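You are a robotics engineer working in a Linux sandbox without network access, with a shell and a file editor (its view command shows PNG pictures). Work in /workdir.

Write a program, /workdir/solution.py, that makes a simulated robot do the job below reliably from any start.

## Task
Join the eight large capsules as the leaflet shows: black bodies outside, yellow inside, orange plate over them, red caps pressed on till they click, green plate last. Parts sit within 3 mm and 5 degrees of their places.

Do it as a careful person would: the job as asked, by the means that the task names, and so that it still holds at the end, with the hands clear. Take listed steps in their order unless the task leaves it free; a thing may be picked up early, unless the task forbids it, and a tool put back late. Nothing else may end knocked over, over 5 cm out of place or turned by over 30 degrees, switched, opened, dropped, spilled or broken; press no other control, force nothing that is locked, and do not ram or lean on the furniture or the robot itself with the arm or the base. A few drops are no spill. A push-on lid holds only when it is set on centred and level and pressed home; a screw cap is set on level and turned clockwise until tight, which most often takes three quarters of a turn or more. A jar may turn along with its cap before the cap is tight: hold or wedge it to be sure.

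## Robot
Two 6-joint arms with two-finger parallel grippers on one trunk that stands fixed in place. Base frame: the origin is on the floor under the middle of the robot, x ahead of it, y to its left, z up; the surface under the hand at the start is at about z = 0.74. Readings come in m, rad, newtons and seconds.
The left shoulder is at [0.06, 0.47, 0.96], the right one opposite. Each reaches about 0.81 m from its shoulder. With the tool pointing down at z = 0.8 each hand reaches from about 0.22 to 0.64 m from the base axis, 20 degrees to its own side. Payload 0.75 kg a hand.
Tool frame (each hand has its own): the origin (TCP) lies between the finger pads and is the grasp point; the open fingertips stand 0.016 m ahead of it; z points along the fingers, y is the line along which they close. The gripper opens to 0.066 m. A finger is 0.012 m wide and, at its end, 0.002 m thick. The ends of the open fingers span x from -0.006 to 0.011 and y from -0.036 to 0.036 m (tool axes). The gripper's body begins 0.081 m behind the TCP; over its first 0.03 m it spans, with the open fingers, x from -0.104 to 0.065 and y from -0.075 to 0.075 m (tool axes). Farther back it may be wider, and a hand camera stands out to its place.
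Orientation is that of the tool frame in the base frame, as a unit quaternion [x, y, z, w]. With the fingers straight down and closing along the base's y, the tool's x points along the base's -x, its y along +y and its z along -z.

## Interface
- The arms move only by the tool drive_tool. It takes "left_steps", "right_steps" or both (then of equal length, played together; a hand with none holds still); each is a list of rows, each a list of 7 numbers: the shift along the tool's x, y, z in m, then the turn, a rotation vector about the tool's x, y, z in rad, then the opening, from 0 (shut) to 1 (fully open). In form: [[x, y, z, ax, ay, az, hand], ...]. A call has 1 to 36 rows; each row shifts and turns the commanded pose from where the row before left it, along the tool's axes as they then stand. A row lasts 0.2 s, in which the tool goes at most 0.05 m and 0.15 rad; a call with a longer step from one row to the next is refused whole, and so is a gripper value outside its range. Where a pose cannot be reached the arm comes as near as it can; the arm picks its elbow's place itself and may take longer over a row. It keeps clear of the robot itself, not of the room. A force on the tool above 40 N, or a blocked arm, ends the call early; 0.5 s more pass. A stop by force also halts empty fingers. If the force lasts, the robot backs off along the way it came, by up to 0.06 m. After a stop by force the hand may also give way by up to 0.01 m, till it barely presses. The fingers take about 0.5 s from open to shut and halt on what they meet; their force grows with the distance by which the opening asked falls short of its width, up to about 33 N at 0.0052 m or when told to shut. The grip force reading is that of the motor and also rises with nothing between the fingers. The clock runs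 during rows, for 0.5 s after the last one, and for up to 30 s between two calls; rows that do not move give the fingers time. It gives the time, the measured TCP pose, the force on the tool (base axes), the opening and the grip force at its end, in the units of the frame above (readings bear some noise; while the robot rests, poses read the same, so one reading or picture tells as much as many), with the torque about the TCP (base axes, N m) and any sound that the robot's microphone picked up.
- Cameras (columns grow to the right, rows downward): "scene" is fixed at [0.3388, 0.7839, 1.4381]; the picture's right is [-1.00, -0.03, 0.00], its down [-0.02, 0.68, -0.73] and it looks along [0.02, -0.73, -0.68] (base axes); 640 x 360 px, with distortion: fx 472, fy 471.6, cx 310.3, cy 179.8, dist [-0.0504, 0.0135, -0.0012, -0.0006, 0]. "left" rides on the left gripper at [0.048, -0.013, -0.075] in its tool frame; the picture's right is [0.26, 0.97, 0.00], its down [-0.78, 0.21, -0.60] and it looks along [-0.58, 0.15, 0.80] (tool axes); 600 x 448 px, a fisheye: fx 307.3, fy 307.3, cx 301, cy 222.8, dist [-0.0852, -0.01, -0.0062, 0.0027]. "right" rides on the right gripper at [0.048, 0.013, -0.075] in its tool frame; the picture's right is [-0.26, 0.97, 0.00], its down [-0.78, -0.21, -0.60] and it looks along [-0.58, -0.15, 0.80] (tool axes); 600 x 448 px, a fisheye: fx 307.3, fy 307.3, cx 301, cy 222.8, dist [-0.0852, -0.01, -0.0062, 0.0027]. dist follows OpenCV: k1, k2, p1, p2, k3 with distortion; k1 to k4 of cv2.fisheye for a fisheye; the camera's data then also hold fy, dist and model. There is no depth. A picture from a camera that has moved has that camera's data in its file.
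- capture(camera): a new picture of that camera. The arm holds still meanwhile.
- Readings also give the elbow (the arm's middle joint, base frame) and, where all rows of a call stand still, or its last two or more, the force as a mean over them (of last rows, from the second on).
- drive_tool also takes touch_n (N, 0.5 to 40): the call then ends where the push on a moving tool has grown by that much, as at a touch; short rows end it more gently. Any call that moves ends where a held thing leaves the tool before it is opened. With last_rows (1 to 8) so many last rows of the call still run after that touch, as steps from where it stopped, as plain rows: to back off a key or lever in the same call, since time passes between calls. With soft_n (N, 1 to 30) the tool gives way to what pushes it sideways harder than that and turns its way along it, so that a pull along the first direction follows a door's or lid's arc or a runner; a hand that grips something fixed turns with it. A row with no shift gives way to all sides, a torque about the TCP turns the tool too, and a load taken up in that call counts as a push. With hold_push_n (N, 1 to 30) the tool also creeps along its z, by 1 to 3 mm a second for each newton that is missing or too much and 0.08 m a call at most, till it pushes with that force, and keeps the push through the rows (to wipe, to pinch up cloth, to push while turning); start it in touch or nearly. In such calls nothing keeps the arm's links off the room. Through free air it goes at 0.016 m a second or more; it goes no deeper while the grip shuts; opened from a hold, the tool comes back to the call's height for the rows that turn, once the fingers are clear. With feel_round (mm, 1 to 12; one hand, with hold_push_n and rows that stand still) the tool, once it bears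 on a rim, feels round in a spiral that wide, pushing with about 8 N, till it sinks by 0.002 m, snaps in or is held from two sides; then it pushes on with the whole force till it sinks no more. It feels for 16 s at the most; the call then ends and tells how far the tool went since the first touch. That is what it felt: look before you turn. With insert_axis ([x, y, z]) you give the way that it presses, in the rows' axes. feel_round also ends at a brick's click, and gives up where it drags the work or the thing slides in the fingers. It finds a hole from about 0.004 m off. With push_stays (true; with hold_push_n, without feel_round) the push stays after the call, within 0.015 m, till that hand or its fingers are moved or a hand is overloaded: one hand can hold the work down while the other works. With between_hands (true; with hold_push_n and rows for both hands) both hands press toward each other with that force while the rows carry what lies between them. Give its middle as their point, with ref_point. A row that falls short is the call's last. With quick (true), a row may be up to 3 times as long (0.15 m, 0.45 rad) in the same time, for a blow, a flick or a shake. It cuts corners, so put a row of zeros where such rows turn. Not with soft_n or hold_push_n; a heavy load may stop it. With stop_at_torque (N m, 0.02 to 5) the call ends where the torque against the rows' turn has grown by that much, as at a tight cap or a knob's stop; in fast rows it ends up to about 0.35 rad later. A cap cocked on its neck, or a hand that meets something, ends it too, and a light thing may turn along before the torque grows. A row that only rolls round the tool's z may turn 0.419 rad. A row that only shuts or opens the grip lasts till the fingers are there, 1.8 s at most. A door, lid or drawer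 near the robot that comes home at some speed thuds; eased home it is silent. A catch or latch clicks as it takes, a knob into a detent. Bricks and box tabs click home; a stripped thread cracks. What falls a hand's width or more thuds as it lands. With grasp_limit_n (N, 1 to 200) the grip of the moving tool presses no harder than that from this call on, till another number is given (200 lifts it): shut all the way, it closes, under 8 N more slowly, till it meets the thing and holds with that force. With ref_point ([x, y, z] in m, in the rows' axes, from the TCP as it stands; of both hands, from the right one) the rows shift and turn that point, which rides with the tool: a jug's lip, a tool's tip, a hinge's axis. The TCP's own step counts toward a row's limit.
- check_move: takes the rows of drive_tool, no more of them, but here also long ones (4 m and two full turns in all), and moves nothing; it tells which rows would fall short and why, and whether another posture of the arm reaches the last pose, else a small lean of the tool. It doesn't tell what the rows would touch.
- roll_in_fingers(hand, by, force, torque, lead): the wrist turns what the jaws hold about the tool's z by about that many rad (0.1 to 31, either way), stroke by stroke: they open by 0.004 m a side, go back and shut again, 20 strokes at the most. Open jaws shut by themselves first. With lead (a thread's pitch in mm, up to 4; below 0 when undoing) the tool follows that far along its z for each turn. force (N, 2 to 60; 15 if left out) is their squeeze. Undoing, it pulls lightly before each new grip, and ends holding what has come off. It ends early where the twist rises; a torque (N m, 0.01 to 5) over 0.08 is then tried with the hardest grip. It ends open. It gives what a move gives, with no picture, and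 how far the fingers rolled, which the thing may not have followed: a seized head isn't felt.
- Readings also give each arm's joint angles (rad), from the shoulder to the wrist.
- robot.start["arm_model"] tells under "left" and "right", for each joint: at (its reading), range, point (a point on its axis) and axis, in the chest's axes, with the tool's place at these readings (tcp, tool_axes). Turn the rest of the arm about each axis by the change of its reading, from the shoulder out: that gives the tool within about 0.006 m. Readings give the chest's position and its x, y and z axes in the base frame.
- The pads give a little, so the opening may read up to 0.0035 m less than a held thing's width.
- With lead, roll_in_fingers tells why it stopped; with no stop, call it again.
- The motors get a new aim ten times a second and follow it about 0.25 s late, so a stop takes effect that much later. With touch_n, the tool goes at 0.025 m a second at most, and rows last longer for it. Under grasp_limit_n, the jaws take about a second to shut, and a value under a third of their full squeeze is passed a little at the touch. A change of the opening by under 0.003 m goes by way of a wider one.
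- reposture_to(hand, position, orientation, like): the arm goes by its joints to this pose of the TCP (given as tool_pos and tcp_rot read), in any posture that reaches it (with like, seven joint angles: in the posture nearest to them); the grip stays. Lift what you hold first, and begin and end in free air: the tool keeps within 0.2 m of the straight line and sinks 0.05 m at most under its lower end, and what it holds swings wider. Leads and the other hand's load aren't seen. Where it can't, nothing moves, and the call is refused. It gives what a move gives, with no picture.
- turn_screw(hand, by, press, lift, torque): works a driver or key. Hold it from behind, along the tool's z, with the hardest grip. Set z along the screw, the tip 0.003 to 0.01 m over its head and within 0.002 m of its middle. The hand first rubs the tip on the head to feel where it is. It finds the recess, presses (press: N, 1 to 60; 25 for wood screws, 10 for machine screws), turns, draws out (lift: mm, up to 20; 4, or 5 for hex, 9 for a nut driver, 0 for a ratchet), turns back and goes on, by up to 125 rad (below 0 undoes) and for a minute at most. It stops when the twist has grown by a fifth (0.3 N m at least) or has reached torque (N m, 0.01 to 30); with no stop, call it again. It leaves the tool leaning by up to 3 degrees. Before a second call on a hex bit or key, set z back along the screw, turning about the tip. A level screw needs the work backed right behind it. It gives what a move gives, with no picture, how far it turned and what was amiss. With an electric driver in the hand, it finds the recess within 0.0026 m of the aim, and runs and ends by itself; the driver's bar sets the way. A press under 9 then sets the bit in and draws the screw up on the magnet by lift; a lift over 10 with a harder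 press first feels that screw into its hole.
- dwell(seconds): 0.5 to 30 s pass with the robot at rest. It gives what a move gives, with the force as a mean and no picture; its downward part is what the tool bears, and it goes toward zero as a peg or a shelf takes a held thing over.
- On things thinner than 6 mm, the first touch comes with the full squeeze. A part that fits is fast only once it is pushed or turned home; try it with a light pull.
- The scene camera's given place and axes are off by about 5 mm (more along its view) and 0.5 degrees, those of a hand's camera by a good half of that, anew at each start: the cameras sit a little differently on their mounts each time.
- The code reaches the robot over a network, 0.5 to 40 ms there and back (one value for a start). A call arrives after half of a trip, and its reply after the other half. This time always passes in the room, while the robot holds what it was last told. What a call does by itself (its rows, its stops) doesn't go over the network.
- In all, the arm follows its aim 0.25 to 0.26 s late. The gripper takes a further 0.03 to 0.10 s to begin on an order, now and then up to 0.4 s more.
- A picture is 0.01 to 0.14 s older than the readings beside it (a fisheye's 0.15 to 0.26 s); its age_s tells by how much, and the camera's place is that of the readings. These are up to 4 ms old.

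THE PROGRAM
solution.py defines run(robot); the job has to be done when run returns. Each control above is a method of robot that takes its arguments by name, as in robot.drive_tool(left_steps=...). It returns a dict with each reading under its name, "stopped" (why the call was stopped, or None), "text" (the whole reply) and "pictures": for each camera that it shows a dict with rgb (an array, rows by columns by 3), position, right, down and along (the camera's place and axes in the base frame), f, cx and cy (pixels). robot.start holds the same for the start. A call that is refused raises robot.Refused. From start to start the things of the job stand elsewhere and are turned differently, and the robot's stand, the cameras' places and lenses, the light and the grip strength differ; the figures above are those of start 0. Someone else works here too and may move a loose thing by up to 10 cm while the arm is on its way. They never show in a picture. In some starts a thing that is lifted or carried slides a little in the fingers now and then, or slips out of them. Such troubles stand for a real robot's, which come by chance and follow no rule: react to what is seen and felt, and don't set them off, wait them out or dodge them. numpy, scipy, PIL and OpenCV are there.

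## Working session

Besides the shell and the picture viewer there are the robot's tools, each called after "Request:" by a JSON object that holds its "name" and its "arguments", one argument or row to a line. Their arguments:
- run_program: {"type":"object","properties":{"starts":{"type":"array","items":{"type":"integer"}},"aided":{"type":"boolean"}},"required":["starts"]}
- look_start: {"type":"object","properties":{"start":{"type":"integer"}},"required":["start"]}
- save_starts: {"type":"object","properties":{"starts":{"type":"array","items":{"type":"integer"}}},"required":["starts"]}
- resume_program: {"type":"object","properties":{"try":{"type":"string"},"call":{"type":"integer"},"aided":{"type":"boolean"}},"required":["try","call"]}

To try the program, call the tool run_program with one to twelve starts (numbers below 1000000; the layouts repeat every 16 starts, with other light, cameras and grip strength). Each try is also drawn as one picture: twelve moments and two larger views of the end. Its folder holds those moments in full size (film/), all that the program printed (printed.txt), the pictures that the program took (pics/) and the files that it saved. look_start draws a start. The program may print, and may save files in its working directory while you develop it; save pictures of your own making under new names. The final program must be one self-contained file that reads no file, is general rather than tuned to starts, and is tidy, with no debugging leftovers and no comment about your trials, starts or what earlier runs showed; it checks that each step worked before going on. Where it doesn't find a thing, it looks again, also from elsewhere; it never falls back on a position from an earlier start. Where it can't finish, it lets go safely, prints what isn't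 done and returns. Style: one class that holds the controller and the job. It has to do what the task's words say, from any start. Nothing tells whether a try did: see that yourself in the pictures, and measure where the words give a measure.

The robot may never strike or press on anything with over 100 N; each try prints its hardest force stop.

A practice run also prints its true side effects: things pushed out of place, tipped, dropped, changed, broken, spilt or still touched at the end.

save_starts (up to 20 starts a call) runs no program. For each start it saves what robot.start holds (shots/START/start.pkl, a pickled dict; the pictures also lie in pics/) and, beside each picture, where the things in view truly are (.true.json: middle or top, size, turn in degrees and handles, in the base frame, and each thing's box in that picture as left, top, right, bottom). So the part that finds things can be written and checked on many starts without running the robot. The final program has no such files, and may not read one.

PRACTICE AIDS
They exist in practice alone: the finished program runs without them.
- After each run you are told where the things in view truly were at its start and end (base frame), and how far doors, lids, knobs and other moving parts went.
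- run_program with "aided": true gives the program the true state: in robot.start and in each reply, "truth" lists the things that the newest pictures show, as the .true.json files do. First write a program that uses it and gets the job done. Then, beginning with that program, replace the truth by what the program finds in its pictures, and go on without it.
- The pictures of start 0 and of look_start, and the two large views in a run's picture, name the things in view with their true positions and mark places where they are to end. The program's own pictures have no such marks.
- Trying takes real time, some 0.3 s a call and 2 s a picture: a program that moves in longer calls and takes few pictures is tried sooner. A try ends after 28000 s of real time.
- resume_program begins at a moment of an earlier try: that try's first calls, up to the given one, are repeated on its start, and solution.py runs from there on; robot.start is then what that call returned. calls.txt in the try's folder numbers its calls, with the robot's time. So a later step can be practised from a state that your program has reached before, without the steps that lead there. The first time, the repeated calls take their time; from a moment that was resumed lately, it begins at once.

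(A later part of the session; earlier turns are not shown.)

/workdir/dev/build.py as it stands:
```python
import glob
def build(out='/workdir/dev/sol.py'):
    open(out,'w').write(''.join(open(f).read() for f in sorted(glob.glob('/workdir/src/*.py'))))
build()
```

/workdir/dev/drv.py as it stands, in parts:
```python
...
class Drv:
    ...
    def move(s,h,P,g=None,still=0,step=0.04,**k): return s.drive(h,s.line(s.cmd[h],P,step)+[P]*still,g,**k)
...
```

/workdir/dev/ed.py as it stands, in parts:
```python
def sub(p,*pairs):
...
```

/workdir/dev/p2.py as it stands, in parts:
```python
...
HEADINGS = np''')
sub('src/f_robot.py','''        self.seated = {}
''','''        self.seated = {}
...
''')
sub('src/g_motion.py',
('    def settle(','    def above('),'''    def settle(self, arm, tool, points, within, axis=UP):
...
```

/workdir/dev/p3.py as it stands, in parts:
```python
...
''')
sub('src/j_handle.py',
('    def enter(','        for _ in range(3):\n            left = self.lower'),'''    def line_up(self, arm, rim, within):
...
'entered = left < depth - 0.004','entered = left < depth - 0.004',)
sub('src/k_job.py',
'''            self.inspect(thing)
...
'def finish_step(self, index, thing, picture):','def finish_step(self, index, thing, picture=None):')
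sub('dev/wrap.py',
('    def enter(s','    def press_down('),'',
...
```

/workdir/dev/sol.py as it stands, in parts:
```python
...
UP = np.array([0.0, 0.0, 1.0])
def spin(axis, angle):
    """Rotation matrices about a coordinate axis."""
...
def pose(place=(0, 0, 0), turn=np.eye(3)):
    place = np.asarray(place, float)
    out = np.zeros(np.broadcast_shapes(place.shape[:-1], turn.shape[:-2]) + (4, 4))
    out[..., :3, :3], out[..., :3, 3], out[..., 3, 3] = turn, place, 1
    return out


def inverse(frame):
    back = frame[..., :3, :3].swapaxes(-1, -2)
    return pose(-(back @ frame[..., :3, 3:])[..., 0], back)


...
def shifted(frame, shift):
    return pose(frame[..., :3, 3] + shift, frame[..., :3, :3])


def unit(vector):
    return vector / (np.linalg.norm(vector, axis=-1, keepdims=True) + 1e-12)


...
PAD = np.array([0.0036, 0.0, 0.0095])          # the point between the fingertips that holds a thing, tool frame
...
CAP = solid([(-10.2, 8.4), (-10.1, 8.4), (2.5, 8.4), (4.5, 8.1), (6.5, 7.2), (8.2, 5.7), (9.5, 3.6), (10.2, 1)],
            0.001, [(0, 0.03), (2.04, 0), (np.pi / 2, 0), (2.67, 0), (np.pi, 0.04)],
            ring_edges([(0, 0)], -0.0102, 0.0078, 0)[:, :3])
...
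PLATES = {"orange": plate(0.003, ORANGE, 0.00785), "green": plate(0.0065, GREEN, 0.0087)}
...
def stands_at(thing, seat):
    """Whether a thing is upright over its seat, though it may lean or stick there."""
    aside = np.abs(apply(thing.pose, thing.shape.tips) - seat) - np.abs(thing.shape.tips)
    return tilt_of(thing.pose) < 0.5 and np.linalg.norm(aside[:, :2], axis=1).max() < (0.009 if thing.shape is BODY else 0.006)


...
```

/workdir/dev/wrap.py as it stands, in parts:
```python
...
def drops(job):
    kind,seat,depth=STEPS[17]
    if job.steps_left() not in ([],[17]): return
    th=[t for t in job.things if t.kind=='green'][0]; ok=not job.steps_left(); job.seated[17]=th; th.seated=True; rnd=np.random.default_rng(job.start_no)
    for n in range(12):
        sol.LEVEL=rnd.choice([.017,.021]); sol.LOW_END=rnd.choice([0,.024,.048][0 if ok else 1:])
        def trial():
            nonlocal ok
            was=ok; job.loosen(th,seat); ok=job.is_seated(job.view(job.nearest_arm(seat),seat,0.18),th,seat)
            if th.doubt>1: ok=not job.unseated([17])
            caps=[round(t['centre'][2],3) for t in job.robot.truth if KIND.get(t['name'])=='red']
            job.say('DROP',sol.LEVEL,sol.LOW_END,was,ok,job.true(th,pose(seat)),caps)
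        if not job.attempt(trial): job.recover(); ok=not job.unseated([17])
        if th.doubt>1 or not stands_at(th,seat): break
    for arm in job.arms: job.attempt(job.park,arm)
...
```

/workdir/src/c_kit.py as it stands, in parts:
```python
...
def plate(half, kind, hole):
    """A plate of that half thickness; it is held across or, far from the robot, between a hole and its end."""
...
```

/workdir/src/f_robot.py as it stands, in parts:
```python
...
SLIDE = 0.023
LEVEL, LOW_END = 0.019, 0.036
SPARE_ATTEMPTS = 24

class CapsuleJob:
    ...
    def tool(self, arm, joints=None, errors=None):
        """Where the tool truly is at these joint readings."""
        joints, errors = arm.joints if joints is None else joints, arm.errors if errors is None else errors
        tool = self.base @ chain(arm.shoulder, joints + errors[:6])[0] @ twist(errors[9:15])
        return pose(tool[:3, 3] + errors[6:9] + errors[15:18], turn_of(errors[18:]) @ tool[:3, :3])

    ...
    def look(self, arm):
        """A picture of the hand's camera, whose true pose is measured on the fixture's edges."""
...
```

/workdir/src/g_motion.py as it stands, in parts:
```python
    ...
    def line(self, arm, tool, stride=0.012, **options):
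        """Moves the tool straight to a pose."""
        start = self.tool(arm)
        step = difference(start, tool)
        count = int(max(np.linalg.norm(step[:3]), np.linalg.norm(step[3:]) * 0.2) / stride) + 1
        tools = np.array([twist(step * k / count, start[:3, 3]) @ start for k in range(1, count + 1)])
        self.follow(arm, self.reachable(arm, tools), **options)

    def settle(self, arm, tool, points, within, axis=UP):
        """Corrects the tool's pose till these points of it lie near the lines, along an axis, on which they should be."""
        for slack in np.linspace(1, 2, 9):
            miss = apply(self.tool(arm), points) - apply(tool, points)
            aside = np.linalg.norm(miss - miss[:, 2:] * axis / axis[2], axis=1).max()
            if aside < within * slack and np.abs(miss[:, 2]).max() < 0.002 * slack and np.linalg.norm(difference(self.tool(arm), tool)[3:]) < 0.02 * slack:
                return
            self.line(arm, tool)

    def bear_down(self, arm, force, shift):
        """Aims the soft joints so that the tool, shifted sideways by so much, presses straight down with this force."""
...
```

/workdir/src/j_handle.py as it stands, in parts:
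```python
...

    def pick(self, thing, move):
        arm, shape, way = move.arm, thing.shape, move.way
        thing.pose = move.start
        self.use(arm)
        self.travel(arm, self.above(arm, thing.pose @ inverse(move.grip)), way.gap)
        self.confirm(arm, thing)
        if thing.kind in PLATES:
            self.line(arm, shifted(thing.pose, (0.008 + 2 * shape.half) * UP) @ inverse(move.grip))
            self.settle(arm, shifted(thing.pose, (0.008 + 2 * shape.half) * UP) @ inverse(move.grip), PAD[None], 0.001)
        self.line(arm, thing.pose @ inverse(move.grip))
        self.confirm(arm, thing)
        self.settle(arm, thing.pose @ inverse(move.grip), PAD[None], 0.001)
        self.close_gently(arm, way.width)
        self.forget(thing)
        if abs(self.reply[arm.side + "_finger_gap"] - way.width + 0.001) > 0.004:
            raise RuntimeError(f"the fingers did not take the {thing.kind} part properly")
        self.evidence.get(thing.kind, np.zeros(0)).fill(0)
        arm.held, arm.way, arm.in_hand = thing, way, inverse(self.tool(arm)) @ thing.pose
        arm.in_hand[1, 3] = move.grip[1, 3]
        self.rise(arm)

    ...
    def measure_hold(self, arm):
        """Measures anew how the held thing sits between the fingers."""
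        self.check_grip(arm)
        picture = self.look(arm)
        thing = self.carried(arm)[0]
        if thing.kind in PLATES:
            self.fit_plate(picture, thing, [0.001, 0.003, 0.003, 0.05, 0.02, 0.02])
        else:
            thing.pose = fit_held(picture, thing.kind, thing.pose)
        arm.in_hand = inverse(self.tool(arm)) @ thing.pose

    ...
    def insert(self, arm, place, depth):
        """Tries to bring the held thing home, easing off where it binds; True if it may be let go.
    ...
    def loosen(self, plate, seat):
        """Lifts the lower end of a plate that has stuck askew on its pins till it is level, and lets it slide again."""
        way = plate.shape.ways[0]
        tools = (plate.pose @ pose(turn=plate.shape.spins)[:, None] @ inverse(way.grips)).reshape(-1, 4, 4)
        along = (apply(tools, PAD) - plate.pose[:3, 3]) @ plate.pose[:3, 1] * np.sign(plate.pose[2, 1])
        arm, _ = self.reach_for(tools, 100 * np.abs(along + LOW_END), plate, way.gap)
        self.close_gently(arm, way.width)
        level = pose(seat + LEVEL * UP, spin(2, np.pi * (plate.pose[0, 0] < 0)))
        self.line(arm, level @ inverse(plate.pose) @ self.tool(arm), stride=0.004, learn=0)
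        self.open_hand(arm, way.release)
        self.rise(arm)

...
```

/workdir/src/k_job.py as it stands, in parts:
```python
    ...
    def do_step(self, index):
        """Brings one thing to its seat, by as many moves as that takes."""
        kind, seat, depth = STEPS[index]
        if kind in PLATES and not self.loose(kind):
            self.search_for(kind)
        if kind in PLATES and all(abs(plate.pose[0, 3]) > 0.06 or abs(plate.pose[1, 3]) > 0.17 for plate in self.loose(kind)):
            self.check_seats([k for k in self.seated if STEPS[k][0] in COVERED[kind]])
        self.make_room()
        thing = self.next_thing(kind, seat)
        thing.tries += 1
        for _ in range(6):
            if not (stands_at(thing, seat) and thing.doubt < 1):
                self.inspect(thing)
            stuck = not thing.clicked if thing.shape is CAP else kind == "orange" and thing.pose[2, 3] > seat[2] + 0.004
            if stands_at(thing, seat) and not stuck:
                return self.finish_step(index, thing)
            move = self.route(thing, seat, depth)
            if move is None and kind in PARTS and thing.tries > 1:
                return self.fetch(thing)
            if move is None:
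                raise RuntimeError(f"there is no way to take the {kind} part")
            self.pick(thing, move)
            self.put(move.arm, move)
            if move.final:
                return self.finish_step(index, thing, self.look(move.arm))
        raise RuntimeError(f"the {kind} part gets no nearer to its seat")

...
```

```bash
cd /workdir; python - <<'E'
import sys; sys.path.insert(0,'dev')
from ed import sub
sub('src/g_motion.py','''on which they should be."""
        for slack in np.linspace(1, 2, 9):
''','''on which they should be.

        A tool that stays well off to the same side is blocked; what was learnt from it does not hold.
        """
        sag, misses = arm.sag, []
        for slack in np.linspace(1, 2, 9):
''','''                return
            self.line(arm, tool)
''','''                return
            misses.append(miss.mean(0))
            if len(misses) > 3 and (misses[-4:] @ unit(misses[-1]) > 0.004).all():
                arm.sag = sag
                raise RuntimeError(f"the {arm.side} hand is blocked")
            self.line(arm, tool)
''')
sub('src/j_handle.py','''    def pick(self, thing, move):
        arm, shape, way = move.arm, thing.shape, move.way
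''','''    def come_down(self, arm, thing, tool):
        """Lowers the hand to a thing; over a plate, which leaves the fingers little room, it first takes aim."""
        if thing.kind in PLATES:
            over = shifted(tool, (0.008 + 2 * thing.shape.half) * UP)
            self.line(arm, over)
            self.settle(arm, over, PAD[None], 0.001)
        self.line(arm, tool)

    def pick(self, thing, move):
        arm, way = move.arm, move.way
''','''        if thing.kind in PLATES:
            self.line(arm, shifted(thing.pose, (0.008 + 2 * shape.half) * UP) @ inverse(move.grip))
            self.settle(arm, shifted(thing.pose, (0.008 + 2 * shape.half) * UP) @ inverse(move.grip), PAD[None], 0.001)
        self.line(arm, thing.pose @ inverse(move.grip))
''','''        self.come_down(arm, thing, thing.pose @ inverse(move.grip))
''','''        self.look(arm)
        self.line(arm, tool)
''','''        self.look(arm)
        self.come_down(arm, thing, tool)
''','100 * np.abs(along + LOW_END)','100 * (along - along.min())',
'''        level = pose(seat + LEVEL * UP, spin(2, np.pi * (plate.pose[0, 0] < 0)))
        self.line(arm, level @ inverse(plate.pose) @ self.tool(arm), stride=0.004, learn=0)
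''','''        tool = pose(seat + (SLIDE - 0.003) * UP, spin(2, np.pi * (plate.pose[0, 0] < 0))) @ inverse(plate.pose) @ self.tool(arm)
        self.line(arm, tool, stride=0.004)
        self.settle(arm, tool, PAD[None], 0.003)
''')
sub('src/f_robot.py','LEVEL, LOW_END = 0.019, 0.036\n','')
sub('src/k_job.py','''            stuck = not thing.clicked if thing.shape is CAP else kind == "orange" and thing.pose[2, 3] > seat[2] + 0.004
            if stands_at(thing, seat) and not stuck:
''','''            height = thing.pose[2, 3] - seat[2]
            if stands_at(thing, seat) and {"red": thing.clicked, "orange": height < 0.004, "green": height < SLIDE}.get(kind, True):
''')
sub('dev/wrap.py','''        sol.LEVEL=rnd.choice([.017,.021]); sol.LOW_END=rnd.choice([0,.024,.048][0 if ok else 1:])
''','',"sol.LEVEL,sol.LOW_END,was","was",'range(12)','range(6)')
E
python dev/build.py; for s in 80 86 87 92 94; do echo == $s; grep -B7 "SETBACK do_step" runs/036_start$s/dev.log | grep -v "settle\|seated" | cut -c1-170 | head -14; done
```

```text
== 80
  38    84 base err (-1.7,-1.5,-0.0) things g(96, -224) y(-212, 218) r(157, -270) r(-50, -258) r(36, -356) r(101, 82) r(110, 47) r(98, 6) r(-68, -204) r(97, -28) y(-224, 
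  38    84 STEP 0 yellow
  46   103 SETBACK do_step the yellow part is not where it was seen
  47   104 STEP 0 yellow
  55   118 SETBACK do_step the yellow part is not where it was seen
== 86
 312   535   lower left 1.4  (1.5,-1.3,41.4)-1 (1.1,-1.2,39.3)2 (0.6,-1.3,35.1)2 (-0.7,0.1,27.7)1 (-0.1,-0.4,25.5)3 (-0.8,-0.3,20.5)2 (-0.2,-0.6,18.0)3 (-0.2,-0.4,13.3)3 
 316   540 STEP 9 red
 320   558   inspect (113.3,-61.0,762.2) lead 0.30 true-est(61.7,-191.0,-12.2) tilt 0/0
 320   558   route right cost 1.2 final pitch -35
 323   570   confirm sc 0.94 moved (0.0,0.0,0.0) true-est(61.7,-191.0,-12.2) tilt 0/0
 323   570 SETBACK do_step the red part has moved
--
 656  1099    look sc 9 sh 0.16 step (0.1,0.0,-0.1)
 661  1105    held at right [1, 1, -2] y -37 ('(-1.0,0.0,18.5)', 4)
 673  1129 SETBACK do_step the green part is not in its seat
== 87
 717  1137   lower left -2.2 click (0.9,1.8,19.1)0 (0.5,1.2,15.5)1 (0.6,1.2,13.0)3 (0.3,0.2,10.4)4 (1.3,-0.5,4.6)2 (0.2,-0.1,0.0)3 (0.6,-0.0,-1.1)3 (1.8,1.5,-2.2)4
 721  1141 STEP 17 green
 727  1150   inspect (78.0,-376.8,744.7) lead 0.00 true-est(-0.0,0.8,1.3) tilt 0/0
 727  1150   route right cost 7.7 via (-125.0,0.0,770.5) pitch -24
 730  1165   confirm sc 0 sh 0.01 moved (-6.0,0.8,20.3) true-est(-62.0,-37.0,-19.0) tilt 0/0
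 730  1165 SETBACK do_step the green part has moved
== 92
 398   604   lower left 0.8  (-0.9,0.7,5.8)-0 (1.6,2.1,3.9)2 (0.8,1.6,1.3)3 (2.0,0.6,1.0)2 (1.9,-0.4,1.0)4 P2[10, -9, -1] (-1.2,1.8,1.2)-1 P4[-7, 8, 5] (-2.5,1.6,1.0)5 P7
 406   613   lower left 0.8  (-1.7,2.1,6.4)-0 (0.1,2.1,2.3)2 (-0.1,0.4,1.1)4 (1.0,-1.3,1.0)3 (1.5,-1.8,0.7)6 P2[10, -11, -3] (-1.6,-0.5,1.0)-3 P4[-4, 4, 5] (-2.6,0.2,1.0)
 410   617   PRESS (14.0,-54.0,794.5) tilt 0.0
 419   627    pressed True
 421   630 STEP 10 red
 425   648 SETBACK do_step the red part is not where it was seen
--
 970  1479    look sc 0 sh 0.00 step (-0.0,0.0,0.0)
 970  1479   confirm sc 38 sh 0.28 moved (-1.5,-1.3,0.3) true-est(2.5,0.6,-1.1) tilt 0/1
 979  1491    look sc 4 sh 0.14 step (0.0,0.0,0.1)
 979  1491   hold gap 57.1 sc 40 sh 0.31 chg (-0.2,0.3,0.3) [-0.  -0.8  0.1] true-est(1.1,0.0,0.0) tilt 0/1
   #980 ['stopped in row 12 (left hand): the held thing left the tool; the commanded pose is now the measured one']
 980  1494 SETBACK do_step the left arm was stopped: stopped in row 12 (left hand): the held thing left the tool; the commanded pose is now the measured one
 980  1494 SETBACK check_grip the green part is not in the left hand
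== 94
 687  1135   hold gap 15.8 sc 18 sh 0.38 chg (-0.1,-0.1,0.0) [-0.  -0.1 -0. ] true-est(-0.2,-0.9,0.9) tilt 1/0
 689  1137   hold gap 15.8 sc 17 sh 0.37 chg (-0.0,-0.0,0.1) [ 0.  -0.1  0. ] true-est(0.6,-0.6,1.3) tilt 0/0
 698  1148   lower left -0.6 click (0.9,1.0,18.0)-1 (0.6,1.1,17.2)2 (-0.0,1.3,15.4)3 (-1.2,0.1,11.2)3 (-2.4,-1.5,4.1)3 (0.5,2.2,1.7)2 (0.6,1.2,-0.3)3 (0.8,-0.3,-0.6)3
 702  1152 STEP 15 red
 704  1155    look sc 7 sh 0.41 step (0.1,-0.1,0.0)
 704  1155 SETBACK do_step the red part is not where it was seen
```

```bash
cd /workdir; python dev/build.py; wc -l dev/sol.py src/*.py; python -m pyflakes dev/sol.py 2>&1 | head
```

```text
  1786 dev/sol.py
   132 src/a_geometry.py
   210 src/b_vision.py
   115 src/c_kit.py
    91 src/d_room.py
   267 src/e_parts.py
   148 src/f_robot.py
   121 src/g_motion.py
   164 src/h_plan.py
   186 src/i_find.py
   235 src/j_handle.py
   117 src/k_job.py
  3572 total
python3.13: No module named pyflakes
```

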